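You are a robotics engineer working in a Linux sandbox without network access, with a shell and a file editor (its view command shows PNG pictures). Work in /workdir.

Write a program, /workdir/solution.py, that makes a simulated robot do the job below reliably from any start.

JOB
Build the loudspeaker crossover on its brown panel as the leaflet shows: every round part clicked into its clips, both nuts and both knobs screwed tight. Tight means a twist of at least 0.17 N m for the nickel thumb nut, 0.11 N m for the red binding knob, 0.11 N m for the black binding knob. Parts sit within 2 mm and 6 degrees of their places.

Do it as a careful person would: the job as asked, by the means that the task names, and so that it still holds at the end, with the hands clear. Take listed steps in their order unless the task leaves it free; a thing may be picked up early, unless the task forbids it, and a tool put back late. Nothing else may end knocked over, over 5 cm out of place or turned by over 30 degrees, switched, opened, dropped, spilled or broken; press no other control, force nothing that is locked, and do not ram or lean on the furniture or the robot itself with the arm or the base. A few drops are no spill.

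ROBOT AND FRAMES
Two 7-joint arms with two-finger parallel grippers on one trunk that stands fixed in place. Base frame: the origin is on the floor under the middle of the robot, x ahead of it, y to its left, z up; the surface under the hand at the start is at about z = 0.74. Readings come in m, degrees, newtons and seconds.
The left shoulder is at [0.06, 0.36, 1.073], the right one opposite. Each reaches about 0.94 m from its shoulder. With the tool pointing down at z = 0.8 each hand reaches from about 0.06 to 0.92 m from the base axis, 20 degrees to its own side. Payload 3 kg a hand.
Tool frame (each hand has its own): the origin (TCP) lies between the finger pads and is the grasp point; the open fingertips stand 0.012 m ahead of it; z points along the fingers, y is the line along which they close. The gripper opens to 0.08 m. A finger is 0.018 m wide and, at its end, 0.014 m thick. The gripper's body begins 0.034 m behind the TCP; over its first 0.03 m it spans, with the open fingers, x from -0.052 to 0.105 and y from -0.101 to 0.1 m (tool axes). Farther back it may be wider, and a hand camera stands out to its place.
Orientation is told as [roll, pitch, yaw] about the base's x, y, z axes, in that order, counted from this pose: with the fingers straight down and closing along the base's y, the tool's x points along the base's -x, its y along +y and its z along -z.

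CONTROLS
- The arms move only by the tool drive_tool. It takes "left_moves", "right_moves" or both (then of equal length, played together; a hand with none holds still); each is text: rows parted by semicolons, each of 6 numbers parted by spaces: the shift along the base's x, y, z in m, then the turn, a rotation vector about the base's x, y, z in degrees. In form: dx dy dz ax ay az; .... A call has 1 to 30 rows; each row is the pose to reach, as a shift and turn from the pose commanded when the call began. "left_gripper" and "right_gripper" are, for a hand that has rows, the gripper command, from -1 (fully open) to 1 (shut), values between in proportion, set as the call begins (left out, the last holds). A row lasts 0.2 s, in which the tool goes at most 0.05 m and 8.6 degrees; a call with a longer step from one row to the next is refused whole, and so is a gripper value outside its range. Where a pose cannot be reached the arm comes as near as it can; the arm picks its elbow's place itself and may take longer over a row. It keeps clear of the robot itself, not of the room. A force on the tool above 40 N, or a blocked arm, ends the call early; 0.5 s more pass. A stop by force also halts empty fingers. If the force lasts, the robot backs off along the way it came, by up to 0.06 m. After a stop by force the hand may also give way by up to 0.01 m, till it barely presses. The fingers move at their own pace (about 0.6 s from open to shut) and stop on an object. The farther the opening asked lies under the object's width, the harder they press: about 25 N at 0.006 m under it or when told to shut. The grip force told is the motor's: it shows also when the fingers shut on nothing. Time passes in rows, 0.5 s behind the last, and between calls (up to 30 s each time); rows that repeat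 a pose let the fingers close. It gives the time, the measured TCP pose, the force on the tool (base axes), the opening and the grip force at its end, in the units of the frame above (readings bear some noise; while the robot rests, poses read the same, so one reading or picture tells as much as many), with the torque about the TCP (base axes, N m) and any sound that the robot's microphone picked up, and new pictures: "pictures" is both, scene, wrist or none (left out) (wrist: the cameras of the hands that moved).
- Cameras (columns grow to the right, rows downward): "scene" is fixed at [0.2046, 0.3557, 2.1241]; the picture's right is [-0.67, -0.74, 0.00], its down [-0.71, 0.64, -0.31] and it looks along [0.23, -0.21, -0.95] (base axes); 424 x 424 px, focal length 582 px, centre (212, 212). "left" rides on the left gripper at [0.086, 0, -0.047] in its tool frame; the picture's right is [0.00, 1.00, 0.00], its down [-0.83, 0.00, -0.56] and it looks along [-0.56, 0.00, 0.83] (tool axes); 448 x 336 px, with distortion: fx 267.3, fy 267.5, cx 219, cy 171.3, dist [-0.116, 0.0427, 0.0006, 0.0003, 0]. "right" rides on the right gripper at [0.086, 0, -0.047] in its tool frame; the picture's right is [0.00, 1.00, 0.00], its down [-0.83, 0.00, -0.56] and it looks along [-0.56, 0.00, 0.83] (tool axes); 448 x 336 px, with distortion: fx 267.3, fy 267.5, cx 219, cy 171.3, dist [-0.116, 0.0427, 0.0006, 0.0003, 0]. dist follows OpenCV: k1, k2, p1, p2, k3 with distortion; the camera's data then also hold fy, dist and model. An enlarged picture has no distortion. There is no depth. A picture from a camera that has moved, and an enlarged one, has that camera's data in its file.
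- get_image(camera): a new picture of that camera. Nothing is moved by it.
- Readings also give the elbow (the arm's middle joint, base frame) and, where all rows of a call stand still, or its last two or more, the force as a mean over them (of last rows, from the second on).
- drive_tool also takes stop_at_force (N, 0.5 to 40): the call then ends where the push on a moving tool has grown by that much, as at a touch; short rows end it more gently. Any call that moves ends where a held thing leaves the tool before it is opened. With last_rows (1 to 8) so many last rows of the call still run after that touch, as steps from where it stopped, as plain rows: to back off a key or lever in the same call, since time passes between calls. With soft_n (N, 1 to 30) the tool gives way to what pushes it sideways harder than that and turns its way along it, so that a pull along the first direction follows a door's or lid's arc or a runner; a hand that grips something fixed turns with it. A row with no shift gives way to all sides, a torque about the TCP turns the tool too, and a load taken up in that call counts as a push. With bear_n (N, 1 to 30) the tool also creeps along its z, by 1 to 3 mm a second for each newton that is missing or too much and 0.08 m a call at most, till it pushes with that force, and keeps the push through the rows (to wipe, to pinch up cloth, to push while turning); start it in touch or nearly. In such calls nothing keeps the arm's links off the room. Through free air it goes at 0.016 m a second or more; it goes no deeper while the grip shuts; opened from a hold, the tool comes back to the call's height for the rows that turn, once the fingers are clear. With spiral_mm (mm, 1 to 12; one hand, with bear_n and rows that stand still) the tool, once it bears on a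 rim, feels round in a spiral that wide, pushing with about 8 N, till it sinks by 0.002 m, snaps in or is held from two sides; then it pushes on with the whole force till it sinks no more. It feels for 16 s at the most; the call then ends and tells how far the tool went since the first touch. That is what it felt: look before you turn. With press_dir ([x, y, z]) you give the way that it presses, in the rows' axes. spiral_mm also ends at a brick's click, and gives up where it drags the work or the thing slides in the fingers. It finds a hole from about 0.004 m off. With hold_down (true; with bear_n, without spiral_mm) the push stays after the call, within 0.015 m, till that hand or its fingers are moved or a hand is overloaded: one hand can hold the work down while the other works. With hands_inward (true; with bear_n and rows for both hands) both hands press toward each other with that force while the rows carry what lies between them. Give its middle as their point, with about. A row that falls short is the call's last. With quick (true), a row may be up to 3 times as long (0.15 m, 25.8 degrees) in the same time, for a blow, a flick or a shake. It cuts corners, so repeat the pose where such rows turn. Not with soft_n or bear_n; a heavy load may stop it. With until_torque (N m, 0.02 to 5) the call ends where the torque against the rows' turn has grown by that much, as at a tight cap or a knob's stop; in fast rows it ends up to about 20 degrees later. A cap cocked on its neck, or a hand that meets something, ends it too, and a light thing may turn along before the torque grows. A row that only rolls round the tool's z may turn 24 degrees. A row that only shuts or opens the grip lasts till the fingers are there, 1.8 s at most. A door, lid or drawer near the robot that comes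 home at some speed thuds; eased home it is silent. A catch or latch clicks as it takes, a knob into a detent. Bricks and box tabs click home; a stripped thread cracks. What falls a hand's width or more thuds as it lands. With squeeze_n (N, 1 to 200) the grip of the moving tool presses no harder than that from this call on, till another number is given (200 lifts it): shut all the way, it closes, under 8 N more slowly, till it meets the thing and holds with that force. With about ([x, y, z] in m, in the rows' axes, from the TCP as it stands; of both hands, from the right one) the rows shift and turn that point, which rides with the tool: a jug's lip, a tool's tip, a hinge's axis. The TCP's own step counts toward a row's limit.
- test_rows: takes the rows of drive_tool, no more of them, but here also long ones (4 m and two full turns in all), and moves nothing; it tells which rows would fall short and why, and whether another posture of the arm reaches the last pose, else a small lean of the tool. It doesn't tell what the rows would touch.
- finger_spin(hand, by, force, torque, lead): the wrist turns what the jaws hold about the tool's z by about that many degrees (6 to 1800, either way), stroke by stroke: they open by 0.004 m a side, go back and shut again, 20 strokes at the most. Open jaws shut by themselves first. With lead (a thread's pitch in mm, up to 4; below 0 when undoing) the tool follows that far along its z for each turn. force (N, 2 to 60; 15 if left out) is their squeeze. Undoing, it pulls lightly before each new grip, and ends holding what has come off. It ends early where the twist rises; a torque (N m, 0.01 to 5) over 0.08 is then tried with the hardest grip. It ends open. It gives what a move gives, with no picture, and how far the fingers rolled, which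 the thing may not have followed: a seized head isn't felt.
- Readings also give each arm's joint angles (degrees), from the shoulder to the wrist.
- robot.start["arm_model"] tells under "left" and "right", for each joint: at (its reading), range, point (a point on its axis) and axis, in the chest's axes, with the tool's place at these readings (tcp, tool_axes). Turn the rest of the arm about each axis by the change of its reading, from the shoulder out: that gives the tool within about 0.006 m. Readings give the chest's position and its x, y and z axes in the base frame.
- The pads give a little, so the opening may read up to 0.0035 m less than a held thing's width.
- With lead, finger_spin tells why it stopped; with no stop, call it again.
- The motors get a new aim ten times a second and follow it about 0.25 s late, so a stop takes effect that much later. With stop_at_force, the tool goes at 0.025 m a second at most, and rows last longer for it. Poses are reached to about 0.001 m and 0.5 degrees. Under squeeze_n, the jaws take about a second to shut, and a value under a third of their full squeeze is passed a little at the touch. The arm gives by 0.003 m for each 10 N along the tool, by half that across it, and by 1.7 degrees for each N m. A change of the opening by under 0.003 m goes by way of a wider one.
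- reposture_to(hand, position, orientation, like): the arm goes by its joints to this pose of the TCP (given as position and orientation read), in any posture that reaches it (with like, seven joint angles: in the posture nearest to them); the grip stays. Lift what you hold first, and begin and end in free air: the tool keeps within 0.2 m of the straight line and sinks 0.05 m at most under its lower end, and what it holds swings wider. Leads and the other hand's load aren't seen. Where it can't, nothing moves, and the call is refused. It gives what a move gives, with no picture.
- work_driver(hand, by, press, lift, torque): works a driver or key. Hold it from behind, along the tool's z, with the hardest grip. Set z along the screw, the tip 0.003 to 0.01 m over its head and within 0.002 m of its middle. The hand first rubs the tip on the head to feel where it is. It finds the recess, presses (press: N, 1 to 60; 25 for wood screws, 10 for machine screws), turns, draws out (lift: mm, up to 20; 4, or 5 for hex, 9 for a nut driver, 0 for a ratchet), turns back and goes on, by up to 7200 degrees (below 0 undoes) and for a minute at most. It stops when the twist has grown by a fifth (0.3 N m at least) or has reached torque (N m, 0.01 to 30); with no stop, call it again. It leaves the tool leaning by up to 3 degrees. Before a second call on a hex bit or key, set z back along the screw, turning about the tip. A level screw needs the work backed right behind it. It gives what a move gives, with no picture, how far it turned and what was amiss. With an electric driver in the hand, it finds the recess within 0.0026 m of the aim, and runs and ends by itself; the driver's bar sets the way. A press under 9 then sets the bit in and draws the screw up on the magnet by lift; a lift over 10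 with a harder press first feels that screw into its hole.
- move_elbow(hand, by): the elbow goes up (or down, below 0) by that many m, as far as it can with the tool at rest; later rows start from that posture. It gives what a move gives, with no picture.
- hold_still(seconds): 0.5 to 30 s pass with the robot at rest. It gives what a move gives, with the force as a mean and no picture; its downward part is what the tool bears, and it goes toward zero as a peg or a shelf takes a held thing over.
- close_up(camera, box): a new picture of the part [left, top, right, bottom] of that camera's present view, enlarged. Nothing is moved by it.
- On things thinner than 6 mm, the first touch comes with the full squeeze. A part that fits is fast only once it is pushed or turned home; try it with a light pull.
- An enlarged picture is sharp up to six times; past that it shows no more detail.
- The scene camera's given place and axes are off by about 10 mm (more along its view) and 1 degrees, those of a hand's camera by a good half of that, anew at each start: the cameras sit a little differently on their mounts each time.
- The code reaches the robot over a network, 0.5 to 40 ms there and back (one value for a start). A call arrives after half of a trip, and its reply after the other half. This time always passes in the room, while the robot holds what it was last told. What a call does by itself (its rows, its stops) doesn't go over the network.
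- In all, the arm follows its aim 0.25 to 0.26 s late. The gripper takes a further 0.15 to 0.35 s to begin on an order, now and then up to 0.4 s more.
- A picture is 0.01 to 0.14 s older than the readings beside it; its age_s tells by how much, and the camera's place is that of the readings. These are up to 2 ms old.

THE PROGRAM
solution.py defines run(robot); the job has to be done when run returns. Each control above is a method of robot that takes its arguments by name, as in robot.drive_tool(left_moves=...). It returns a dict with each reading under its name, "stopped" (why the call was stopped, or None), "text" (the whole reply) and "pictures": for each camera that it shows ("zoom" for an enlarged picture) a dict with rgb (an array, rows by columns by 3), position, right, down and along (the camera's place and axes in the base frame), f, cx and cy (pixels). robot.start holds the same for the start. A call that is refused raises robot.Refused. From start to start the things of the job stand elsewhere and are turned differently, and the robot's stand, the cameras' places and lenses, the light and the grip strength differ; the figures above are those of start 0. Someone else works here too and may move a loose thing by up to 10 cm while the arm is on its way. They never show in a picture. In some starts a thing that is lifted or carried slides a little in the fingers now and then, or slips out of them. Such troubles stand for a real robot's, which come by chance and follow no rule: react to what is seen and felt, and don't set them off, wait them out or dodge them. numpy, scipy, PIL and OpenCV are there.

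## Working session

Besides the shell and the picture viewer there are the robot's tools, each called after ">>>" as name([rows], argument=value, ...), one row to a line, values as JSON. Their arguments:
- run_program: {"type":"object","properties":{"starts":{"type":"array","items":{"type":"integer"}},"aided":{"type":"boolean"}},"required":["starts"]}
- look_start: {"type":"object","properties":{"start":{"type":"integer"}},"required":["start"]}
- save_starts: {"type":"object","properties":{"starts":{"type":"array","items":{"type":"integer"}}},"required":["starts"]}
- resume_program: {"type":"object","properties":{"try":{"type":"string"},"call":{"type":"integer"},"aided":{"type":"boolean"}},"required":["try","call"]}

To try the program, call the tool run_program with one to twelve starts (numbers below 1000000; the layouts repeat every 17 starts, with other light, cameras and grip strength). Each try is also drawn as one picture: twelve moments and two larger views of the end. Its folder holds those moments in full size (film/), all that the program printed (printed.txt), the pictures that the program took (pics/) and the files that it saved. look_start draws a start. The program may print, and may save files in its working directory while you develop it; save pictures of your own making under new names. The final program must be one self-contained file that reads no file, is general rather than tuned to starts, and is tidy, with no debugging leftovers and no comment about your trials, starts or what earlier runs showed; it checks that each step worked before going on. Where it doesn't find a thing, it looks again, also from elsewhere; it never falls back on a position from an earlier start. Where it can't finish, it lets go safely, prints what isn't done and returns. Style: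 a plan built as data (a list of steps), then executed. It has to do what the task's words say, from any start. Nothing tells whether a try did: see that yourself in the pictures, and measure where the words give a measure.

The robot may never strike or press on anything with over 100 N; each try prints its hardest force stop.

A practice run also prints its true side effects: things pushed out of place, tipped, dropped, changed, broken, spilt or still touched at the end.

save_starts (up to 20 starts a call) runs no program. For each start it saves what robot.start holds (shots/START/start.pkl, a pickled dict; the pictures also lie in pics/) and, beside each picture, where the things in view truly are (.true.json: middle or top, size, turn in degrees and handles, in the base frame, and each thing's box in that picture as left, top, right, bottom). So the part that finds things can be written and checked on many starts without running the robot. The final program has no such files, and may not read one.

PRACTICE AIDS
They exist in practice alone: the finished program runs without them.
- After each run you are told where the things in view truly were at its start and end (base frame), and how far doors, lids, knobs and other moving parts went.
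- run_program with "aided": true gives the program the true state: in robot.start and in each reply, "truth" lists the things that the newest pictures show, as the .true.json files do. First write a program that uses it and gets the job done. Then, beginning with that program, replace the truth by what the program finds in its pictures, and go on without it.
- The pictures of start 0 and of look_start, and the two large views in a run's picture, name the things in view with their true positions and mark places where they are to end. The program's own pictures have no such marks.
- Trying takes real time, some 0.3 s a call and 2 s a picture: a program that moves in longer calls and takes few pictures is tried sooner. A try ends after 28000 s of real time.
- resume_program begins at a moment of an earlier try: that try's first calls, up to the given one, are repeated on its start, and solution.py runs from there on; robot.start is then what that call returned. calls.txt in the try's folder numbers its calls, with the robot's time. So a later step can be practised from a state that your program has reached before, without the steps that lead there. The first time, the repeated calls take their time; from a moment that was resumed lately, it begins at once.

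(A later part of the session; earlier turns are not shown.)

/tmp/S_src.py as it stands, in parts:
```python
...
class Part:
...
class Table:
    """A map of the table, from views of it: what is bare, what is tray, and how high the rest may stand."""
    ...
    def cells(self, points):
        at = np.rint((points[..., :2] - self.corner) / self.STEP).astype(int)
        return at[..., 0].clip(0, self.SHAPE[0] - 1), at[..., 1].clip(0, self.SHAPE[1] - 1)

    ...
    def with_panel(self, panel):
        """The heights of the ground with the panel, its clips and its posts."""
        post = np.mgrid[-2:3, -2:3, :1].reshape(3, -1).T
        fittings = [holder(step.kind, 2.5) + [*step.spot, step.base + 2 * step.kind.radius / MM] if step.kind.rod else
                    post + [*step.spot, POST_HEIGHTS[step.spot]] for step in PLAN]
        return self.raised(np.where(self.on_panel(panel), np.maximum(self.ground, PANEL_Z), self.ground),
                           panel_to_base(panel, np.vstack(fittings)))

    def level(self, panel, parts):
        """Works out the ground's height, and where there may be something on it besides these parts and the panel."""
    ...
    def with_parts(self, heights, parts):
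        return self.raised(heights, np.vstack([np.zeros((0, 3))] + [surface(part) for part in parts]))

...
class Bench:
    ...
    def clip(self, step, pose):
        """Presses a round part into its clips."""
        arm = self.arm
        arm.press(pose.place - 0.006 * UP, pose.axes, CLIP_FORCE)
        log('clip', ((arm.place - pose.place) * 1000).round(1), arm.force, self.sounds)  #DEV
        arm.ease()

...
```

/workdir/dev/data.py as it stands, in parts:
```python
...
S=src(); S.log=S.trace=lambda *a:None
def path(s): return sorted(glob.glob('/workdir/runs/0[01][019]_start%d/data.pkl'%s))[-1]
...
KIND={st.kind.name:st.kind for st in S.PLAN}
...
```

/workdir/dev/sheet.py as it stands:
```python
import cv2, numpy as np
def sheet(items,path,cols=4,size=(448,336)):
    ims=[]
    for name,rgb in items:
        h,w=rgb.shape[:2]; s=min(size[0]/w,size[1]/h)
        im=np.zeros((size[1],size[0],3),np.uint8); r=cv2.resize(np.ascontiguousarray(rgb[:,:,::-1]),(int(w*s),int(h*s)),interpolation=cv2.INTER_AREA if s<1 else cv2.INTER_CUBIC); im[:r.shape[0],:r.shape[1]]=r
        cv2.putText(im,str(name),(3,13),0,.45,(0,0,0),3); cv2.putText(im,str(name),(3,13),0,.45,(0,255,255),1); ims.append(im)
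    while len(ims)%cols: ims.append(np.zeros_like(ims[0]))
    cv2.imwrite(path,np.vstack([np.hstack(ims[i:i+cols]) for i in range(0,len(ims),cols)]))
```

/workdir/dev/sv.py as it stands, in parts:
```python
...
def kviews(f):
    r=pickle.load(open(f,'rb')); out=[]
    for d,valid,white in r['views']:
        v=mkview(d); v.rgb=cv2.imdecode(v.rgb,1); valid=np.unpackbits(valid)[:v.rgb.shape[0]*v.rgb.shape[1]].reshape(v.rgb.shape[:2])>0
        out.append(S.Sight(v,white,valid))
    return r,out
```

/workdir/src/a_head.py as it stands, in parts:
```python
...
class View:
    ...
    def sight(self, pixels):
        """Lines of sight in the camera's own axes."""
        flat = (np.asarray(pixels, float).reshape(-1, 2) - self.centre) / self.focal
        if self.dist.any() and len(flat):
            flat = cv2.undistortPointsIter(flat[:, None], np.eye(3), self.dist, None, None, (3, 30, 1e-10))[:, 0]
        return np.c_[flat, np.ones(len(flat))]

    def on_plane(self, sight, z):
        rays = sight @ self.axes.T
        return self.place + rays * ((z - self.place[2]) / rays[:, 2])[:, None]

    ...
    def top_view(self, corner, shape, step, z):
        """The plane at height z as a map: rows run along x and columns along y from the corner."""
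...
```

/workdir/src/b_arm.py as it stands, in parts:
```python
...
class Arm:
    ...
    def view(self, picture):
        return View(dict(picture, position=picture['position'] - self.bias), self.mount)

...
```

```bash
cd /workdir; sed -n 260,503p src/f_bench.py; cat dev/spy.py dev/build.sh dev/sub.py dev/ks.py dev/mv.py
```

```text
            raise Trouble('the %s is caught on something' % self.let_go().kind.name)
        self.check_hold()

    def let_go(self, opening=0):
        """Opens the fingers a little and draws them back; the part is loose again."""
        arm, part = self.arm, self.carried()
        arm.grip(max(arm.width + 0.0075, opening))
        self.held = None
        self.loose.append(part)
        arm.shift(-0.035 * arm.axes[:, 2], pace=0.012)
        return part

    def set_down(self):
        """Puts the held part on the free table, as nearly in its right attitude as the hand can."""
        arm = self.arm
        rest = best_rest(self.room(), self.arms, arm, self.held, self.panel)
        log('rest', round(rest.cost, 1), rest.place, np.round(lean_and_yaw(rest.axes)[0]), np.round(lean_and_yaw(rest.axes)[1]))  #DEV
        self.travel(rest.place + 0.014 * UP, rest.axes)
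        self.check_hold()
        part = self.carried()
        drop = part.centre[2] - reach_down(part.kind, part.axis) - TABLE_Z
        arm.creep(arm.place - (drop + 0.002) * UP, rest.axes, -UP, 0.008, 0.0012, 2.5)
        part = self.let_go()
        self.loose[-1] = at_rest(part, 45)
        self.tried = []

    def fits(self, step, inertia):
        """The pose that brings the held part to its seat, or None if it is held too badly for that."""
        held, pose = self.held, best_seat(self.room(), self.arm, self.held, step.seated(self.panel), inertia)
        good = abs(skew(held.kind, held.axis)) < SQUARE[step.action] and abs(held.axis[1]) < 0.7
        return pose if good and pose.cost < 25 and abs(held.centre[0]) < (0.007 if held.kind.rod else 0.003) else None

    def started(self, step):
        """Whether the held part is already some way into its clips or on its post."""
        part, seat = self.carried(), step.seated(self.panel)
        off = part.centre - seat.centre
        return np.linalg.norm(off[:2]) < 0.003 and off[2] < step.entry() - 0.002 and abs(part.axis @ seat.axis) > 0.98

    def line_up(self, step):
        """Lifts the held part and brings it just over its clips or its post. Returns the pose at its seat, or None."""
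        arm = self.arm
        self.lift()
        for first in (True, False):
            pose = self.fits(step, 0.2)
            if not pose:
                return None
            self.travel(pose.place + (step.entry() + 0.03) * UP, pose.axes)
            if self.track_panel() or not first:
                break
            self.find_panel()
        if step.twist:
            arm.roll(arm.roll_left(1) - 10)
        for height in (0.005, 0.003):
            self.check_hold()
            pose = self.fits(step, 100)
            if not pose:
                return None
            arm.settle(pose.place + (step.entry() + height) * UP, pose.axes, 0.0005 if height < 0.004 else 0.002)
        arm.tare()
        return pose

    def clip(self, step, pose):
        """Presses a round part into its clips."""
        arm = self.arm
        arm.press(pose.place - 0.006 * UP, pose.axes, CLIP_FORCE)
        log('clip', ((arm.place - pose.place) * 1000).round(1), arm.force, self.sounds)  #DEV
        arm.ease()

    def slip(self, step, pose):
        """Lowers a part down its post till it rests."""
        arm = self.arm
        arm.press(pose.place - 0.002 * UP, pose.axes, POST_FORCE)
        log('slip', ((arm.place - pose.place) * 1000).round(1), arm.force)  #DEV
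        arm.ease()
        if arm.place[2] - pose.place[2] > step.entry() - 0.002:
            raise Trouble('the %s missed its post' % step.kind.name)

    def catch_thread(self, step, pose):
        """Presses a nut or knob on its post and turns it, till a light pull finds it fast."""
        arm = self.arm
        for _ in range(3):
            arm.press(pose.place + (THREAD - 0.003) * UP, pose.axes, POST_FORCE - 1)
            log('start', ((arm.place - pose.place) * 1000).round(1), arm.force, true_part(self.carried()))  #DEV
            if arm.place[2] - pose.place[2] > step.entry() - 0.0005:
                break
            stroke = arm.roll_left(-1)
            turned = arm.roll(-stroke, PITCH * stroke / 360, until_torque=0.1)
            log('first stroke', round(turned), bool(arm.reply['stopped']), ((arm.place - pose.place) * 1000).round(1), arm.force, true_part(self.carried()))  #DEV
            if arm.tug():
                return
            arm.roll(-turned)
        arm.shift(0.01 * UP, pace=0.003, stop_at_force=3)
        raise Trouble('the %s does not catch its thread' % step.kind.name)

    def new_grip(self, step, squeeze):
        """Lets go of a nut or knob on its post, winds the wrist back and takes hold again. Returns the free stroke."""
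        arm, kind, seat = self.arm, step.kind, step.seated(self.panel)
        arm.grip(2 * kind.radius + 0.008)
        arm.roll(arm.roll_left(1))
        place = seat.waist() + (FINGERTIP - kind.bite + PITCH) * UP
        arm.settle(place, attitude(yaw=lean_and_yaw(arm.axes)[1]), 0.0007)
        arm.grip(0, squeeze_n=squeeze)
        self.held = seat.into(arm.place, arm.axes)
        if not self.holds():
            self.let_go(2 * kind.radius + 0.008)
            raise Trouble('the %s has come off its post' % kind.name)
        return arm.roll_left(-1)

    def tighten(self, step):
        """Turns a seated nut or knob on till the fingers slip. Tells whether it stands the twist that makes it tight."""
        arm = self.arm
        for degrees, margin in ((90, 2.0), (30, 1.15)):
            self.new_grip(step, HARD_SQUEEZE)
            before = arm.joints[6]  #DEV
            arm.roll(-degrees, pace=3, until_torque=margin * step.twist)
            log('tighten', margin, round(arm.joints[6] - before), bool(arm.reply['stopped']), arm.reply[arm.side + '_torque'][2], arm.reply[arm.side + '_finger_force'], true_part(step.seated(self.panel)))  #DEV
            if arm.reply['stopped']:
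                return True
        return False

    def screw(self, step, pose):
        """Sets a nut or knob on its post, runs it down stroke by stroke and tightens it."""
        arm = self.arm
        self.catch_thread(step, pose)
        for _ in range(12):
            stroke = self.new_grip(step, SQUEEZE)
            before = arm.joints[6]  #DEV
            arm.roll(-stroke, PITCH * stroke / 360, until_torque=0.1)
            log('stroke', round(arm.joints[6] - before), bool(arm.reply['stopped']), arm.force, arm.width, arm.reply['stopped'] and true_part(step.seated(self.panel)))  #DEV
            if arm.reply['stopped'] and self.tighten(step):
                return
        raise Trouble('the %s does not come tight' % step.kind.name)

    def inspect(self, step, pose):
        """Looks whether the part that was just let go sits in its place; more strictly if a clip was not heard."""
        part = self.loose[-1]
        found = self.look_at(step.seated(self.panel), pose)
        if not self.track_panel():
            self.find_panel()
        seat = step.seated(self.panel)
        off, slant = (found.centre - seat.centre) / MM, angle_between(found.axis, seat.axis)
        slant = slant if step.kind.sided else min(slant, 180 - slant)
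        silent = step.action == 'clip' and self.sounds[-1:] != ['snap']
        log('inspect', off.round(1), round(slant, 1), self.sounds)  #DEV
        self.loose.remove(part)
        level = np.all(np.array([off[2], slant]) < np.array(SITS[step.action]) / (2.5 if silent else 1))
        if found.match > LEAST and level and np.linalg.norm(off) < 4:
            return
        self.loose.append(found if found.match > LEAST else part)
        raise Trouble('the %s does not sit in its place' % step.kind.name)

    def recover(self, step):
        """After a mishap: gets the hand empty and clear."""
        arm = self.arm
        if not self.held:
            arm.shift(-0.02 * arm.axes[:, 2], pace=0.01)
        elif arm.width < 0.003:
            part = self.let_go()
            self.loose.remove(part)
            self.search_near(part.kind, part.centre * [1, 1, 0] + TABLE_Z * UP)
        elif self.started(step) or arm.shift(0.02 * UP, pace=0.004, stop_at_force=6)['stopped'] and arm.width > 0.003:
            self.let_go()
        else:
            self.set_down()

    def attempt(self, step):
        """One try at a step. Tells whether it is done, or the part was only set down to be taken in a better way."""
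        self.take(step)
        pose = self.started(step) and self.fits(step, 100)
        if pose:
            self.arm.tare()
        pose = pose or self.line_up(step)
        if not pose:
            self.set_down()
            return False
        getattr(self, step.action)(step, pose)
        self.let_go()
        self.inspect(step, pose if not step.twist else self.upright(step))
        return True

    def upright(self, step):
        """An easy pose over a screwed part, with the elbow back up."""
        self.arm.raise_elbow()
        usual = Part(step.kind, (FINGERTIP - step.kind.bite) * UP, -UP)
        return best_seat(self.room(), self.arm, usual, step.seated(self.panel))

    def carry_out(self, step):
        """Does one step of the plan and checks it; tries again where it goes wrong."""
        self.tried, self.phantoms, troubles, upset = [], [], [], False
        self.sounds.clear()
        for _ in range(ATTEMPTS):
            try:
                if upset:
                    self.recover(step)
                    if len(troubles) % 4 == 0:
                        self.survey()
                upset = False
                if self.attempt(step):
                    return self.done.append(step)
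            except Trouble as error:
                print('%s; trying again' % error)
                log('TROUBLE', error)  #DEV
                troubles, upset = troubles + [error], True
        raise troubles[-1] if troubles else Trouble('the %s cannot be taken the right way' % step.kind.name)

    def withdraw(self, step):
        """Lets go of what the hand may still hold, and takes it clear of the work."""
        for way_out in (lambda: self.held and self.recover(step), lambda: self.held and self.let_go(), self.park):
            try:
                way_out()
            except Trouble as error:
                print('While withdrawing: %s.' % error)


def at_rest(part, within=6):
    """The part set lying or standing, if it nearly is."""
    for axis in (UP, -UP, unit(part.axis * [1, 1, 0])):
        if angle_between(part.axis, axis) < within:
            sinks = reach_down(part.kind, part.axis) - reach_down(part.kind, axis) if within > 10 else 0
            return replace(part, centre=part.centre - sinks * UP, axis=axis)
    return part


def squared(held):
    """A part, in the tool frame, as the pads set it when they shut."""
    axis = LEFT * np.sign(held.axis[1]) if abs(held.axis[1]) > 0.7 else unit(held.axis * [1, 0, 1])
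    return replace(held, centre=held.centre * [1, 0, 1], axis=axis)


def run(robot):
    robot = Spy(robot)  #DEV
    bench, step = Bench(robot), PLAN[0]
    try:
        bench.get_bearings()
        for step in PLAN:
            log('STEP', step.kind.name, step.spot)  #DEV
            bench.carry_out(step)
    except Trouble as error:
        print('Stopped: %s.' % error)
    last_checks(bench)  #DEV
    bench.withdraw(step)
    left = [step.kind.name for step in PLAN if step not in bench.done]
    print('Not done: %s.' % ', '.join(left) if left else 'The crossover is built.')
    report(bench)  #DEV

import pickle, time, traceback
np.set_printoptions(suppress=True, linewidth=250, precision=4)
LOG = open('log.txt', 'w'); CALLS = open('moves.txt', 'w'); KEPT = []
LIMIT = 2300
class G: t = 0; n = 0; truth = {}; off = None; panel = None; robot = None; fresh = []; real = time.time()
def trace(*a): print('   ', *a, file=CALLS, flush=True)
def log(*a): print('%d/%.0f' % (G.n, G.t), *a, file=LOG, flush=True)
class Spy:
    def __init__(s, robot): s.r = robot; s.start = robot.start; s.Refused = robot.Refused; G.robot = s; s.note(robot.start)
    def note(s, r):
        G.t = r.get('time_s', G.t)
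        if r.get('truth'):
            G.fresh = r['truth']
            for t in r['truth']:
                if 'panel' in t['name']: G.panel = (np.array(t['centre']), t['yaw'], G.t)
    def __getattr__(s, n):
        def f(**k):
            G.n += 1
            if G.t > LIMIT: log('TIME LIMIT'); raise SystemError('time limit')
            try: r = getattr(s.r, n)(**k)
            except s.Refused as e: log('REFUSED', n, k, e); raise
            s.note(r)
            heard = [l for l in r['text'].split('\n') if l.startswith('heard') or 'short' in l]
            if heard: log('  ', n, heard, r.get('heard'))
            if n == 'move_elbow': log('elbow', r[k['hand'] + '_elbow'], r[k['hand'] + '_joint angles'], r['stopped'])
            if n == 'drive_tool':
                side = 'left' if 'left_moves' in k else 'right'; rows = k[side + '_moves'].split(';')
                print(G.n, G.t, side[0], len(rows), np.array(rows[-1].split(), float), {a: b for a, b in k.items() if 'moves' not in a}, '->', r[side + '_position'], r[side + '_orientation'], r[side + '_wrist_force'], r[side + '_torque'][2], r[side + '_grip_width'], r[side + '_finger_force'], r[side + '_joint angles'], r[side + '_elbow'], r['stopped'] and r['stopped'][:70], heard, file=CALLS, flush=True)
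                if r['stopped'] and 'grew by the amount' not in r['stopped']: log('   stop:', r['stopped'][:150])
            return r
        return f
def true_panel(panel):
    if G.panel is None or G.t - G.panel[2] > 3: return ''
    G.off = np.zeros(3)
    return 'TRUE err %s yaw %.1f/%.0f' % (((panel[:2] - G.off[:2] - G.panel[0][:2]) * 1000).round(1), np.degrees(panel[3]), G.panel[1])
def nearest(part):
    c = [t for t in G.fresh if t['name'] == part.kind.name]
    return min(c, key=lambda t: np.linalg.norm(t['centre'] - part.centre)) if c else None
def true_error(part):
    t = nearest(part)
    return '' if t is None else 'TRUE err %s tilt %s' % (((part.centre - (0 if G.off is None else G.off) - t['centre']) * 1000).round(1), t['tilt'])
def true_part(part):
    if not G.truth_on: return ''
    side = min(('left', 'right'), key=lambda s: np.linalg.norm(G.bench.arms[s == 'right'].place - part.centre))
    G.robot.close_up(camera=side, box=[190, 240, 250, 285]); t = nearest(part)
    return '' if t is None else 'TRUE %s yaw %s tilt %s' % (t['centre'], t['yaw'], t['tilt'])
def draw(view, part):
    rgb = view.rgb.copy(); k = part.kind; a = part.axis; eye = view.place - part.centre; e1 = unit(eye - (eye @ a) * a + 1e-9); F = np.c_[e1, np.cross(a, e1), a]; e = eye @ F / .001
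    r = k.rims; vis = np.maximum(((e - r[:, :3]) * r[:, 6:9]).sum(1), ((e - r[:, :3]) * r[:, 9:12]).sum(1)) > 0
    f = k.flanks; c = np.minimum(f[:, 0] / e[0], 1); P = np.vstack([r[vis, :3], np.c_[f[:, 0] * c, f[:, 0] * f[:, 2] * np.sqrt(1 - c * c), f[:, 1]]])
    for p in view.pixel(part.centre + P @ F.T * .001): cv2.circle(rgb, tuple(np.rint(p * 16).astype(int).tolist()), 20, (255, 0, 255), -1, cv2.LINE_AA, 4)
    return rgb
def packed(sg): 
    d = dict(sg.view.__dict__); d['rgb'] = cv2.imencode('.png', sg.view.rgb)[1]
    return d, np.packbits(sg.valid), np.median((log_colour(cv2.GaussianBlur(sg.view.rgb.astype(np.float32), (0, 0), .9)) - sg.colour)[::20, ::20].reshape(-1, 3), 0)
def keep(tag, what, sights):
    if tag == 'map':
        G.bench = what; G.truth_on = 'truth' in G.robot.start
        rec = dict(P=what.panel, parts=[(p.kind.name, p.centre, p.axis, p.match) for p in what.loose])
    else:
        rec = dict(part=(what.kind.name, what.centre, what.axis, what.match), tool=(G.bench.arm.place, G.bench.arm.axes), truth=nearest(what), off=G.off)
        cv2.imwrite('k%04d_%s.jpg' % (G.n, tag), np.hstack([cv2.resize(draw(s.view, what), (448, 336)) for s in sights])[..., ::-1])
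    pickle.dump(dict(rec, tag=tag, n=G.n, views=[packed(s) for s in sights]), open('k%04d_%s.pkl' % (G.n, tag), 'wb'))
def last_checks(bench):
    try:
        if bench.table and not bench.held:
            P = bench.panel; bench.find_panel(); log('spot again', bench.spot_panel() - P)
    except Trouble as e: log('last checks', e)
def report(bench):
    log('END done', len(bench.done), 'real %.0f' % (time.time() - G.real), 'panel', bench.panel)
_run = run
def run(robot):
    try: _run(robot)
    except Exception: log(traceback.format_exc()); raise
#!/bin/bash
# dev/build.sh [final] : builds solution.py; the dev build keeps the #DEV lines and adds dev/spy.py
cd /workdir
if [ "$1" = final ]; then cat src/[a-y]_*.py | grep -v '#DEV$' > solution.py; else cat src/[a-y]_*.py dev/spy.py "$@" > solution.py; fi
python3 -m py_compile solution.py && wc -l solution.py
_co = Bench.carry_out
Bench.carry_out = lambda b, step: _co(b, step) if PLAN.index(step) in ONLY else None
ONLY = (1, 5, 7, 9, 11, 13, 15)
LIMIT = 800
import sys,glob,cv2,numpy as np
sys.path.insert(0,'/workdir/dev')
from sheet import sheet
# ks.py RUN from to [pattern]
run=glob.glob('/workdir/runs/'+sys.argv[1])[0]; a,b=int(sys.argv[2]),int(sys.argv[3]); pat=sys.argv[4] if len(sys.argv)>4 else ''
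items=[]
for f in sorted(glob.glob(run+'/k*%s.jpg'%pat)):
    n=int(f.split('/')[-1][1:5])
    if a<=n<=b:
        im=cv2.imread(f)[...,::-1]
        for i in range(im.shape[1]//448): items.append((f.split('/')[-1][1:-4],im[:,448*i:448*i+448].copy()))
sheet(items[:30],'/workdir/v/a.png',cols=min(6,len(items)),size=(300,225) if len(items)>8 else (448,336))
import sys,re,glob
# mv.py RUN from to [side]: compact moves
d=glob.glob('/workdir/runs/'+sys.argv[1])[0]; a,b=int(sys.argv[2]),int(sys.argv[3]); side=sys.argv[4] if len(sys.argv)>4 else 'lr'
for l in open(d+'/moves.txt'):
    if l.startswith(' '): continue
    w=l.split()
    if a<=int(w[0])<=b and w[2] in side:
        x,y=l.split('->'); v=re.findall(r'\[([^\]]*)\]',x); u=re.findall(r'\[([^\]]*)\]',y); by=[float(t) for t in v[0].split()]
        F=lambda s,k=1:' '.join('%.0f'%(float(t)*k) for t in s.split(','))
        mid=y.split(']')[3].split()
        print(w[0],w[2],w[3],'by',' '.join('%.0f'%(t*(1000 if i<3 else 1)) for i,t in enumerate(by)),'| at',F(u[0],1000),'o',F(u[1]),'F',F(u[2]),'w %.1f'%(float(mid[1])*1000),'q',F(u[3]),'STOP' if 'stopped' in y else '','SHORT' if 'short' in y else '')
```

```bash
cd /workdir; ls runs | tail -20; grep -n "TROUBLE\|stop:\|STEP\|END\|LIMIT" runs/023_start34/log.txt | cut -c1-170
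```

```text
021_start16
021_start2
021_start9
022_start13
022_start16
022_start3
022_start7
022_start9
023_start34
023_start35
023_start36
023_start38
023_start39
023_start40
023_start41
023_start44
023_start46
023_start48
023_start49
023_start50
6:202/119 STEP white speaker fuse (-64, -86)
13:226/186    stop: stopped in row 6 (left hand): the force on the tool changed by as much as was asked; the commanded pose now lies on the row's line, as far along as th
19:248/209 TROUBLE the white speaker fuse has slipped in the fingers
27:290/261    stop: stopped in row 7 (left hand): the force on the tool changed by as much as was asked; the commanded pose now lies on the row's line, as far along as th
40:348/326 STEP green power resistor (-27, -86)
53:405/392 STEP green power resistor (10, -86)
66:461/456 STEP blue film capacitor (-58, 0)
79:519/523 STEP red tweeter capacitor (-10, 0)
82:530/539    stop: stopped in row 5 (left hand): the force on the tool changed by as much as was asked; the commanded pose now lies on the row's line, as far along as th
84:530/539 TROUBLE the fingers met something beside the red tweeter capacitor
91:552/570    stop: stopped in row 7 (left hand): the force on the tool changed by as much as was asked; the commanded pose now lies on the row's line, as far along as th
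104:611/632 STEP iron-cored coil (-62, 86)
109:630/656    stop: stopped in row 2 (left hand): the held thing left the tool; the commanded pose is now the measured one
110:630/656 TROUBLE the left arm was stopped on its way
124:708/735 STEP yellow film capacitor (-15, 86)
137:767/800 STEP black post collar (56, -106)
141:794/826 TROUBLE the black post collar is not where it was seen
144:809/846    stop: stopped in row 1 (right hand): the force on the tool changed by as much as was asked; the commanded pose now lies on the row's line, as far along as 
149:821/862    stop: stopped in row 6 (right hand): the force on the tool changed by as much as was asked; the commanded pose now lies on the row's line, as far along as 
161:878/921 STEP red post collar (56, -60)
173:934/979 STEP black binding knob (56, -106)
195:1044/1138 STEP red binding knob (56, -60)
218:1153/1304 STEP large air coil (46, 88)
224:1176/1334 TROUBLE the large air coil has slipped in the fingers
225:1177/1336    stop: stopped in row 1 (right hand): the held thing left the tool; the commanded pose is now the measured one
227:1179/1340 TROUBLE the large air coil has slipped in the fingers
237:1325/1512    stop: stopped in row 7 (left hand): the force on the tool changed by as much as was asked; the commanded pose now lies on the row's line, as far along as
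249:1395/1592 STEP small air coil (50, 8)
267:1476/1690 STEP clamp disc (46, 88)
280:1506/1722 TROUBLE the right arm falls short of its aim
283:1512/1732    stop: stopped in row 7 (right hand): the force on the tool changed by as much as was asked; the commanded pose now lies on the row's line, as far along a
296:1542/1764 TROUBLE the right arm falls short of its aim
299:1548/1775    stop: stopped in row 7 (right hand): the force on the tool changed by as much as was asked; the commanded pose now lies on the row's line, as far along a
312:1576/1805 TROUBLE the right arm falls short of its aim
315:1583/1817    stop: stopped in row 2 (right hand): the force on the tool changed by as much as was asked; the commanded pose now lies on the row's line, as far along a
328:1613/1853 TROUBLE the right arm falls short of its aim
331:1619/1864    stop: stopped in row 7 (right hand): the force on the tool changed by as much as was asked; the commanded pose now lies on the row's line, as far along a
338:1737/1982    stop: stopped in row 8 (left hand): the held thing left the tool; the commanded pose is now the measured one
339:1737/1982 TROUBLE the left arm was stopped on its way
341:1739/1989 TROUBLE the clamp disc has slipped in the fingers
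355:1813/2071 STEP clamp disc (50, 8)
367:1868/2134 STEP nickel thumb nut (46, 88)
379:1897/2168 TROUBLE the left arm falls short of its aim
382:1904/2181    stop: stopped in row 7 (left hand): the force on the tool changed by as much as was asked; the commanded pose now lies on the row's line, as far along as
394:1935/2215 TROUBLE the left arm falls short of its aim
397:1942/2228    stop: stopped in row 7 (left hand): the force on the tool changed by as much as was asked; the commanded pose now lies on the row's line, as far along as
409:1973/2262 TROUBLE the left arm falls short of its aim
412:1980/2275    stop: stopped in row 7 (left hand): the force on the tool changed by as much as was asked; the commanded pose now lies on the row's line, as far along as
418:2006/2303 TIME LIMIT
447:    if G.t > LIMIT: log('TIME LIMIT'); raise SystemError('time limit')
```

```bash
cd /workdir; awk '$1+0>=370 && $1+0<=790' runs/023_start38/log.txt | cut -c1-200 | head -90
```

```text
374/356 look green power resistor 0.73 moved [ 0.8 -0.  -0.2] [-0.31 -0.95 -0.  ] TRUE err [ 0.9 -0.1 -0.5] tilt 75
380/364    stop: stopped in row 5 (left hand): the force on the tool changed by as much as was asked; the commanded pose now lies on the row's line, as far along as th
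380/364 down True [-0.4  0.5 -9.4] [-1.4 -0.5  1.1]
380/364 TROUBLE the fingers met something beside the green power resistor
381/365 grasp left cost 41.8 [0.7496 0.3006 0.7551] [ -3. -10.   0.] -18.0 held [-4.  -0.   9.5]
389/373 look green power resistor 0.74 moved [-0.2  0.2  0.4] [-0.31 -0.95 -0.  ] TRUE err [ 0.8  0.  -0.2] tilt 75
394/380    stop: stopped in row 5 (left hand): the force on the tool changed by as much as was asked; the commanded pose now lies on the row's line, as far along as th
394/380 down True [ 0.   0.8 -8.8] [-1.4 -0.6  1.5]
394/380 TROUBLE the fingers met something beside the green power resistor
395/381 grasp left cost 50.4 [0.7495 0.3007 0.7555] [ -3. -10.   0.] -18.0 held [-4.   0.   9.5]
403/389 look green power resistor 0.71 moved [-0.5 -0.1  0.3] [-0.31 -0.95 -0.01] TRUE err [ 0.3 -0.1  0.2] tilt 74
410/398    stop: stopped in row 3 (left hand): the force on the tool changed by as much as was asked; the commanded pose now lies on the row's line, as far along as th
410/398 down True [-0.1  0.3 -4.3] [-2.1 -0.4 -0.3]
410/398 TROUBLE the fingers met something beside the green power resistor
411/399 grasp left cost 53.2 [0.7546 0.2988 0.7569] [ -3. -10.   0.] -18.0 held [ 2.  -0.   9.5]
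419/407 look green power resistor 0.73 moved [-0.4  0.1  0.4] [-0.33 -0.95  0.01] TRUE err [-0.1 -0.   0.6] tilt 74
424/414    stop: stopped in row 4 (left hand): the force on the tool changed by as much as was asked; the commanded pose now lies on the row's line, as far along as th
424/414 down True [ -0.7  -0.1 -13. ] [-0.5  0.4  0.9]
424/414 TROUBLE the fingers met something beside the green power resistor
526/492 tray 8521 [0.032 0.238] -2
526/492 found 15 of 15 []
526/492 grasp left cost 41.6 [0.7478 0.3012 0.7563] [ 0. -0.  0.] -18.0 held [-7.   0.   9.5]
535/535 look green power resistor 0.72 moved [-0.  -0.1  0.5] [-0.31 -0.95 -0.01] TRUE err [ 0.4 -0.1  0.3] tilt 74
541/543    stop: stopped in row 3 (left hand): the force on the tool changed by as much as was asked; the commanded pose now lies on the row's line, as far along as th
541/543 down True [-0.7 -0.1 -4.1] [-0.7  0.   1.8]
541/543 TROUBLE the fingers met something beside the green power resistor
542/544 grasp left cost 49.2 [0.7478 0.301  0.7553] [ 0. -0.  0.] -18.0 held [-7.  0.  8.]
550/551 look green power resistor 0.72 moved [ 0.  -0.1 -0.3] [-0.31 -0.95 -0.01] TRUE err [ 0.4 -0.3 -0. ] tilt 74
557/560    stop: stopped in row 4 (left hand): the force on the tool changed by as much as was asked; the commanded pose now lies on the row's line, as far along as th
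557/560 down True [-0.1  0.1 -5.9] [-0.5  0.6  1.6]
557/560 TROUBLE the fingers met something beside the green power resistor
558/561 grasp left cost 53.0 [0.7576 0.2977 0.7583] [ -6. -19.   0.] -18.0 held [ 7.  -0.   9.5]
566/569 look green power resistor 0.74 moved [-0.   0.   0.2] [-0.3  -0.95 -0.01] TRUE err [ 0.4 -0.2  0.2] tilt 74
571/575    stop: stopped in row 5 (left hand): the force on the tool changed by as much as was asked; the commanded pose now lies on the row's line, as far along as th
571/575 down True [ -0.6  -1.2 -11.4] [-0.3  0.1  2.6]
571/575 TROUBLE the fingers met something beside the green power resistor
572/576 grasp left cost 57.7 [0.7477 0.3009 0.7567] [ 0. -0.  0.] -18.0 held [-7.  -0.   9.5]
580/583 look green power resistor 0.71 moved [ 0.5  0.1 -0.5] [-0.31 -0.95 -0.01] TRUE err [ 0.9 -0.1 -0.3] tilt 74
586/591    stop: stopped in row 3 (left hand): the force on the tool changed by as much as was asked; the commanded pose now lies on the row's line, as far along as th
586/591 down True [-0.1  0.4 -4.2] [-1.3 -0.6  0.7]
586/591 TROUBLE the fingers met something beside the green power resistor
688/664 tray 8500 [0.032 0.238] -2
688/664 found 15 of 15 []
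688/664 grasp left cost 65.0 [0.7593 0.2974 0.7571] [-3. -9.  0.] -18.0 held [7.  0.  9.5]
697/706 look green power resistor 0.76 moved [ 0.1 -0.   0.6] [-0.31 -0.95 -0.01] TRUE err [0.5 0.  0.1] tilt 74
705/714    stop: stopped in row 3 (left hand): the force on the tool changed by as much as was asked; the commanded pose now lies on the row's line, as far along as th
705/714 down True [  0.8   0.3 -14. ] [-0.9 -0.1  2.9]
705/714 TROUBLE the fingers met something beside the green power resistor
706/715 grasp left cost 61.3 [0.7477 0.2886 0.756 ] [ -6. -19.   0.] -108.0 held [12.  -0.   9.5]
713/722 look green power resistor 0.81 moved [-0.1 -0.3 -0.2] [-0.31 -0.95 -0.01] TRUE err [ 0.4 -0.3 -0.1] tilt 74
718/729    stop: stopped in row 5 (left hand): the force on the tool changed by as much as was asked; the commanded pose now lies on the row's line, as far along as th
718/729 down True [-0.1  1.2 -8.3] [-1.   0.3  0.7]
718/729 TROUBLE the fingers met something beside the green power resistor
719/730 grasp left cost 66.2 [0.7478 0.3009 0.7539] [ 0. -0.  0.] -18.0 held [-7.  0.  7.]
728/739 look green power resistor 0.75 moved [ 0.3  0.1 -0.1] [-0.31 -0.95 -0.01] TRUE err [ 0.7 -0.2 -0.1] tilt 74
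735/748 down False [ 0.3  0.4 -0. ] [-1.3  0.4  0.1]
739/752 hold 0.77 [-7.  -0.2  7.6] skew 0.0 was [-6.9 -0.   8. ] w 0.0515 TRUE err [ 0.2 -0.4 -0.2] tilt 74
739/752 rest 1.6 [0.3928 0.2104 0.7546] [ 0. -0.  0.] -0.0
744/758 hold 0.76 [-6.9 -0.1  7.7] skew 0.0 was [-7.  -0.2  7.6] w 0.0515 TRUE err [ 0.1  0.2 -0.2] tilt 75
746/763    stop: stopped in row 7 (left hand): the force on the tool changed by as much as was asked; the commanded pose now lies on the row's line, as far along as th
748/766 grasp left cost 2.3 [0.4002 0.2117 0.7539] [-0.  0.  0.] -89.0 held [0. 0. 7.]
755/772 look green power resistor 0.76 moved [ 2.7 -0.6  0.3] [ 0.01 -1.   -0.02] TRUE err [-0.1  0.1  0.2] tilt 58
759/778 down False [0.3 0.6 0.8] [ 0.6 -0.4  0.7]
763/782 hold 0.77 [-0.8  0.1  6.8] skew -0.6 was [-0.3 -0.   7.2] w 0.0131 TRUE err [ 0.1 -0.6  0.1] tilt 65
770/787 track 139 [0.1 0.2 0.  0.3] 
771/787 hold 0.72 [-0.5  0.1  6.8] skew -0.5 was [-0.8  0.1  6.8] w 0.0131 TRUE err [-0.1 -0.  -0. ] tilt 65
774/791 hold 0.72 [-0.4  0.   6.8] skew -0.7 was [-0.5  0.1  6.8] w 0.0131 TRUE err [ 0.5 -0.3 -0.1] tilt 66
784/804    drive_tool ['heard: snap'] snap
```

```bash
cd /workdir; python3 dev/ks.py 023_start38 370 760 look; cat dev/sv.py dev/data.py dev/t10.py
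```

```text
import sys,time; sys.path.insert(0,'/workdir/dev')
from data import *
cv2.setNumThreads(1)
def mkview(dd):
    v=S.View.__new__(S.View); v.__dict__.update(dd); return v
def load(s):
    raw=pickle.load(open(glob.glob('/workdir/runs/01[67]_start%d/survey.pkl'%(s+17))[0],'rb')); sights=[]
    for side,d,valid,white in raw['views']:
        v=mkview(d); v.rgb=cv2.imdecode(v.rgb,1); valid=np.unpackbits(valid)[:v.rgb.shape[0]*v.rgb.shape[1]].reshape(v.rgb.shape[:2])>0; valid[550:]=0
        sights.append(S.Sight(v,white,valid))
    P=raw['P']; off=np.r_[P[:2]-(np.round((P[:2]-[.01,.04])/.05)*.05+[.01,.04]),0]
    truth=[dict(t,centre=np.array(t['centre'])+off) for t in raw['truth'].values() if t['name'] in KIND]
    return P,sights,truth
def mapimg(T,parts):
    H=T.with_parts(T.ground,parts); im=cv2.applyColorMap(np.uint8(np.clip((H-.74)/.06,0,1)*255),cv2.COLORMAP_VIRIDIS)[...,::-1].copy()
    im[T.with_parts(np.zeros(T.SHAPE),parts)>0]=(255,60,60); return im[::-1,::-1]
def kviews(f):
    r=pickle.load(open(f,'rb')); out=[]
    for d,valid,white in r['views']:
        v=mkview(d); v.rgb=cv2.imdecode(v.rgb,1); valid=np.unpackbits(valid)[:v.rgb.shape[0]*v.rgb.shape[1]].reshape(v.rgb.shape[:2])>0
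        out.append(S.Sight(v,white,valid))
    return r,out
import pickle, glob, sys, cv2, numpy as np
sys.path.insert(0,'/workdir/dev')
from sheet import sheet
np.set_printoptions(suppress=True,linewidth=200,precision=4)
import importlib.util, types
def src():
    m=types.ModuleType('S'); sys.modules['S']=m
    code=''.join(open(f).read() for f in sorted(glob.glob('/workdir/src/[a-y]_*.py')))
    open('/tmp/S_src.py','w').write(code)
    exec(compile(code,'/tmp/S_src.py','exec'),m.__dict__); return m
S=src(); S.log=S.trace=lambda *a:None
def path(s): return sorted(glob.glob('/workdir/runs/0[01][019]_start%d/data.pkl'%s))[-1]
class D:
    def __init__(d,s):
        d.s=s; raw=pickle.load(open(path(s),'rb')); d.log=raw['log']; d.truth=raw['truth']; d.cal=raw['cal']
    def view(d,i):
        tag,cam,p=d.log[i]; p=dict(p); p['rgb']=cv2.imdecode(p['rgb'],1); v=S.View(p,d.cal[cam][1]); v.tag=tag; v.cam=cam; v.whole='dist' in p and np.any(p['dist']); return v
    def views(d,f): return [d.view(i) for i,(t,c,p) in enumerate(d.log) if f(t,c)]
    def P(d):
        for k,t in d.truth.items():
            if 'panel' in k[0]: return np.r_[t['centre'][:2],.754]
        return np.r_[np.round((d.cal['left'][0][:2]+d.cal['right'][0][:2])/2,2),.754]
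    def off(d,cam): return d.cal[cam][0][:3]-d.P()
KIND={st.kind.name:st.kind for st in S.PLAN}
TABLE=None
def white(d,cam):
    vs=[v for v in d.views(lambda t,c: t in('survey0',) and c==cam) if v.whole]
    c=S.log_colour(vs[0].rgb[20:180,80:370]).reshape(-1,3)
    return np.median(c,0)-np.array([0,-.37,.24])
def truth_part(d,t,cam):
    k=KIND[t['name']]; y=np.radians(t['yaw'])
    return S.Part(k,np.array(t['centre'])+d.off(cam),np.array([np.cos(y),np.sin(y),0]) if k.rod else S.UP.copy())
def draw(rgb,view,part,col=(255,0,255),scale=1):
    k=part.kind; a=part.axis; eye=view.place-part.centre; e1=S.unit(eye-(eye@a)*a+1e-9); e2=np.cross(a,e1); F=np.c_[e1,e2,a]; e=eye@F/.001
    r=k.rims; vis=np.maximum(((e-r[:,:3])*r[:,6:9]).sum(1),((e-r[:,:3])*r[:,9:12]).sum(1))>0
    f=k.flanks; c=np.minimum(f[:,0]/e[0],1); P=np.vstack([r[vis,:3],np.c_[f[:,0]*c,f[:,0]*f[:,2]*np.sqrt(1-c*c),f[:,1]]])
    for p in (view.pixel(part.centre+P@F.T*.001)+.5)*scale-.5: cv2.circle(rgb,tuple(np.rint(p*16).astype(int).tolist()),14,col,-1,cv2.LINE_AA,4)
def crop(view,parts,size=300,r=None):
    p=parts[0]; r=r or 1.25*np.hypot(p.kind.radius,p.kind.length/2); c=view.pixel(p.centre); h=view.focal[0]*r/((p.centre-view.place)@view.axes[:,2]); s=size/2/h
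    im=cv2.warpAffine(view.rgb,np.array([[s,0,size/2-.5-s*c[0]],[0,s,size/2-.5-s*c[1]]]),(size,size),flags=cv2.INTER_CUBIC)
    import copy; v=copy.copy(view); v.focal=view.focal*s; v.centre=(view.centre-c)*s+size/2-.5
    for q,col in zip(parts,[(255,0,255),(0,255,0)]): draw(im,v,q,col)
    return im
def pairs(d):
    idx=[i for i,(t,c,p) in enumerate(d.log) if not isinstance(t,str)]
    for i in idx[::2]:
        t=d.truth[d.log[i][0][1]]
        if t['name'] in KIND: yield t,[d.view(i),d.view(i+1)]
import sys; sys.path.insert(0,'/workdir/dev')
from sv import *
from multiprocessing import Pool
class Rb: start=pickle.load(open('/workdir/shots/0/start.pkl','rb'))
def one(s):
    arms=[S.Arm(Rb,'left'),S.Arm(Rb,'right')]
    P,sights,truth=load(s); parts=[S.Part(KIND[n],c,a,m) for n,c,a,m in pickle.load(open('/tmp/parts%d.pkl'%s,'rb'))]
    T=S.Table(P,sights); T.level(P,parts); done=[]; out=[]; t0=time.time(); ns=0
    for st in S.PLAN:
        c=[p for p in parts if p.kind is st.kind]
        if not c: continue
        p=c[0]; parts.remove(p); room=S.Room(T,T.with_parts(T.with_panel(P),parts+done)); seat=st.seated(P); msg=[]
        if abs(p.axis[2])<.1 and p.kind.rod: p.axis=S.unit(p.axis*[1,1,0])
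        if abs(p.axis[2])>.994: p.axis=S.UP*np.sign(p.axis[2])
        ideal=S.Part(p.kind,np.array([0,0,.0125-p.kind.bite*(.6 if p.kind.rod else 1)])+S.UP*p.kind.waist[:,1].mean()*.001,S.AHEAD if p.kind.rod else -S.UP)
        seats={a:S.best_seat(room,a,ideal,seat).cost for a in arms}
        for k in range(4):
            g=S.best_grasp(room,arms,p,seats,st,lambda *a:0); h=p.into(g.place,g.axes); off=S.skew(p.kind,h.axis); lean,yaw=S.lean_and_yaw(g.axes)
            bite=12.5-h.waist()[2]*1000; g.arm.width=g.opening-.014
            m='%s c%.1f yaw%.0f lean%.0f off%.0f b%.1f'%(g.arm.side[0],g.cost,yaw,np.linalg.norm(lean),off,bite)
            if abs(off)<S.SQUARE[st.action] and abs(h.axis[1])<.7 and seats[g.arm]<100:
                if g.cost>9 or k: msg.append(m+' seat%.1f'%seats[g.arm])
                break
            r=S.best_rest(room,arms,g.arm,h,P); p=h.out_of(r.place,r.axes); ns+=1; msg.append(m+' >rest c%.1f tilt%.0f'%(r.cost,S.angle_between(p.axis,S.UP)))
            p.axis=S.unit(p.axis*[1,1,0]) if abs(p.axis[2])<.7 else S.UP*np.sign(p.axis[2]); p.centre[2]=.74+S.reach_down(p.kind,p.axis)
        if len(msg)>2 or msg and (float(msg[0].split()[1][1:])>(13 if len(msg)==1 else 24)): out.append('  %s: %s'%(p.kind.name[:12],' | '.join(msg)))
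        done.append(seat)
    print(s,'stagings',ns,'t%.0f'%(time.time()-t0),*out,sep='\n' if 0 else ' ',flush=True)
if __name__=='__main__':
    with Pool(2,maxtasksperchild=1) as p: p.map(one,list(map(int,sys.argv[1:])) or range(17),1)
```

View /workdir/v/a.png

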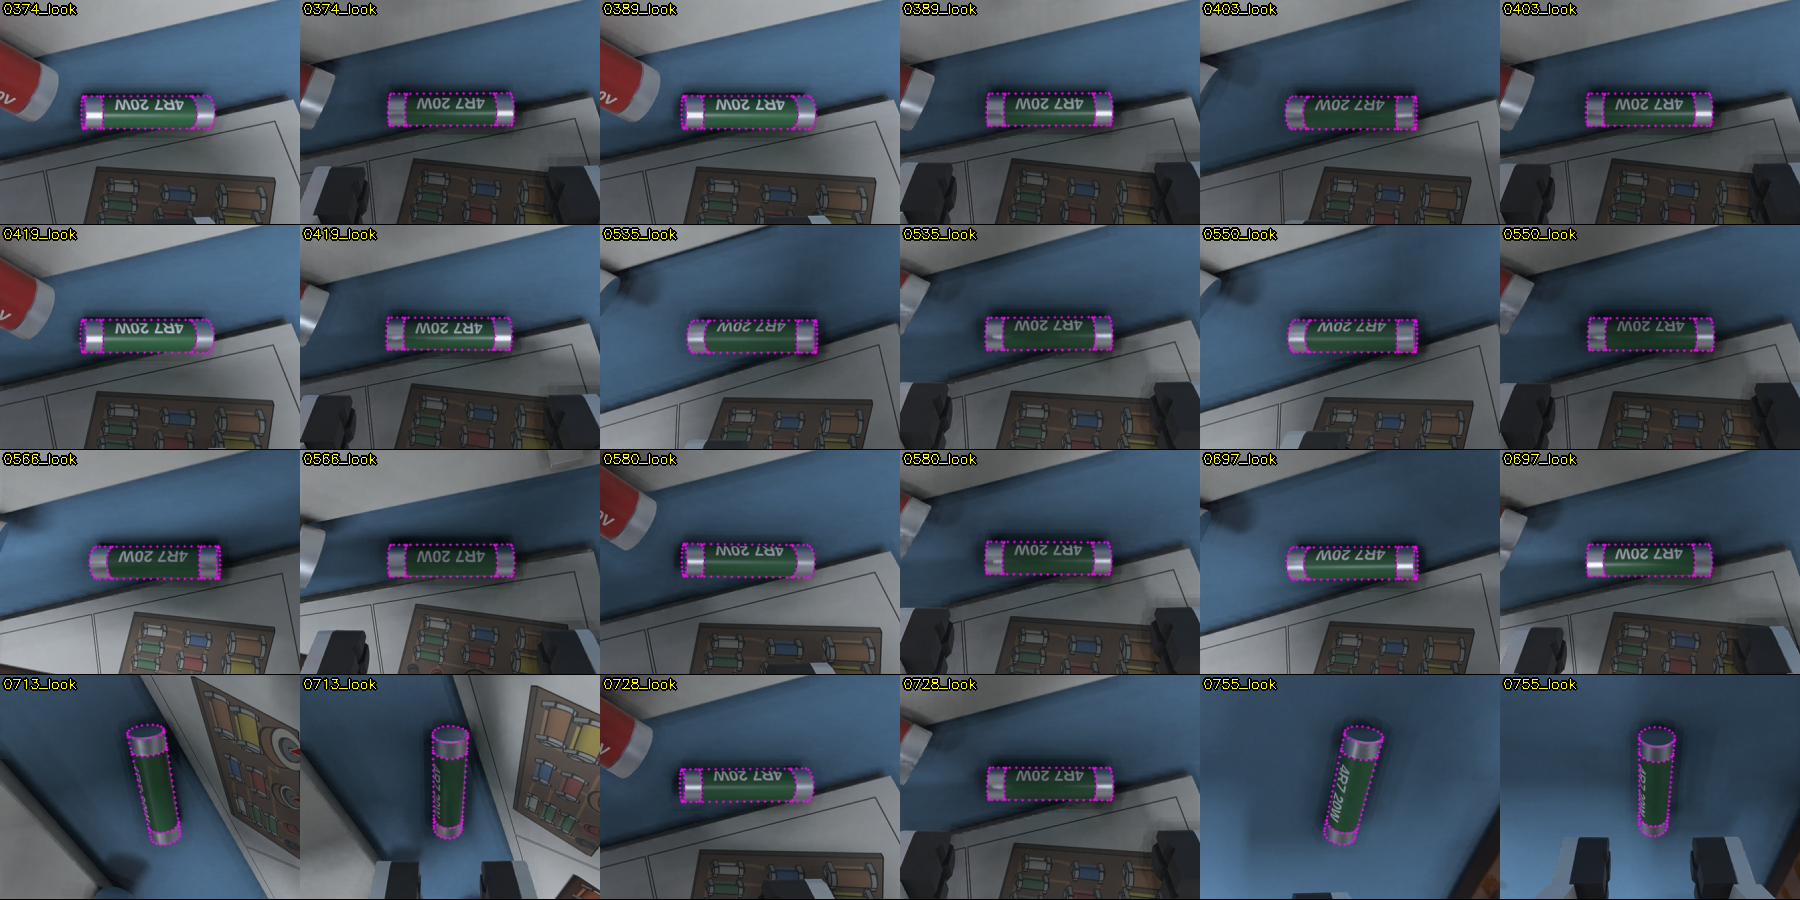

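```bash
cd /workdir; ls runs/023_start38/*map.pkl; python3 dev/mv.py 023_start38 366 382; cat > dev/t24.py <<'E'
import sys; sys.path.insert(0,'/workdir/dev')
from sv import *
# t24.py MAP.pkl x y : height map round a point
def table_of(f):
    r,sights=kviews(f); P=r['P']; parts=[S.Part(KIND[n],c,a,m) for n,c,a,m in r['parts']]
    T=S.Table(P,sights); T.level(P,parts); return P,T,parts
def picture(T,P,parts,x,y,R=.12,k=5):
    H=T.with_parts(T.with_panel(P),parts); im=cv2.applyColorMap(np.uint8(np.clip((H-.74)/.06,0,1)*255),cv2.COLORMAP_VIRIDIS)[...,::-1].copy()
    im[T.doubt]=im[T.doubt]//2+np.uint8([120,0,0])
    i,j=T.cells(np.array([x,y])); n=int(R/T.STEP); w=np.s_[max(i-n,0):i+n,max(j-n,0):j+n]
    a=cv2.resize(im[w][::-1,::-1],None,fx=k,fy=k,interpolation=cv2.INTER_NEAREST)
    b=np.uint8(np.dstack([T.bare,T.tray,T.seen])*[200,200,120]); b=cv2.resize(b[w][::-1,::-1],None,fx=k,fy=k,interpolation=cv2.INTER_NEAREST)
    sg=min(T.sights,key=lambda s:np.linalg.norm(s.view.on_plane(s.view.sight(s.view.size/2),.74)[0][:2]-[x,y]))
    c,_=sg.view.top_view(T.xy[w][0,0]-T.STEP*.4,np.array(a.shape[:2]),T.STEP/k,.74)
    return np.hstack([a,b,c[::-1,::-1]])
if __name__=='__main__':
    P,T,parts=table_of(glob.glob('/workdir/runs/'+sys.argv[1])[0]); print(P)
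    cv2.imwrite('/workdir/v/a.png',picture(T,P,parts,float(sys.argv[2]),float(sys.argv[3]))[...,::-1])
E
OMP_NUM_THREADS=1 timeout 200 python3 dev/t24.py '023_start38/k02*map.pkl' .754 .299
```

```text
runs/023_start38/k0202_map.pkl
runs/023_start38/k0526_map.pkl
runs/023_start38/k0688_map.pkl
366 l 1 by 0 0 19 -0 -0 -0 | at 530 4 827 o -0 -1 -90 F 1 -0 -0 w 20.9 q -94 -44 129 115 50 46 -85  
367 l 6 by 196 257 1 -8 -6 72 | at 728 261 828 o 0 -10 -18 F -0 -1 0 w 59.6 q -123 -58 124 101 67 49 -48  
368 l 1 by -1 0 -12 -0 -0 -0 | at 726 262 816 o -0 -10 -18 F 1 0 0 w 59.6 q -124 -59 125 101 69 48 -49  
371 l 2 by 18 41 -19 0 -0 0 | at 744 302 798 o 0 -10 -18 F -1 -0 -1 w 59.6 q -130 -62 126 96 70 49 -52  
372 l 1 by 1 -0 -6 -0 -0 0 | at 745 303 792 o -0 -10 -18 F -1 1 -1 w 59.6 q -130 -63 127 96 71 48 -52  
375 l 1 by 0 0 5 -0 0 0 | at 745 303 798 o 0 -10 -18 F -0 0 1 w 59.6 q -130 -62 126 96 70 48 -52  
376 l 1 by 0 -1 0 0 0 0 | at 746 302 799 o 0 -10 -18 F -1 -0 0 w 65.7 q -130 -62 126 96 70 49 -52  
377 l 1 by -1 0 -18 0 0 0 | at 744 302 780 o 0 -10 -18 F 0 0 1 w 65.7 q -131 -63 128 96 70 47 -51  
378 l 2 by 3 -0 -12 -0 -0 -0 | at 749 302 769 o 0 -10 -18 F -0 0 -0 w 65.7 q -132 -65 129 94 71 47 -51  
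379 l 1 by -1 -0 -0 -0 -0 -0 | at 747 301 769 o 0 -10 -18 F -0 0 0 w 65.7 q -132 -64 129 94 71 46 -51  
380 l 5 by 2 -0 -9 0 0 0 | at 749 301 764 o 0 -10 -18 F -1 -0 1 w 65.5 q -132 -65 129 94 71 46 -51 STOP 
381 l 2 by -3 1 20 0 0 0 | at 745 301 784 o 0 -10 -18 F 1 -0 0 w 65.7 q -131 -63 128 96 70 47 -51  
382 l 1 by 0 0 14 -0 0 0 | at 745 302 798 o 0 -10 -18 F 0 -0 0 w 65.7 q -130 -62 127 96 69 48 -51  
[0.5602 0.09   0.754  0.0004]
```

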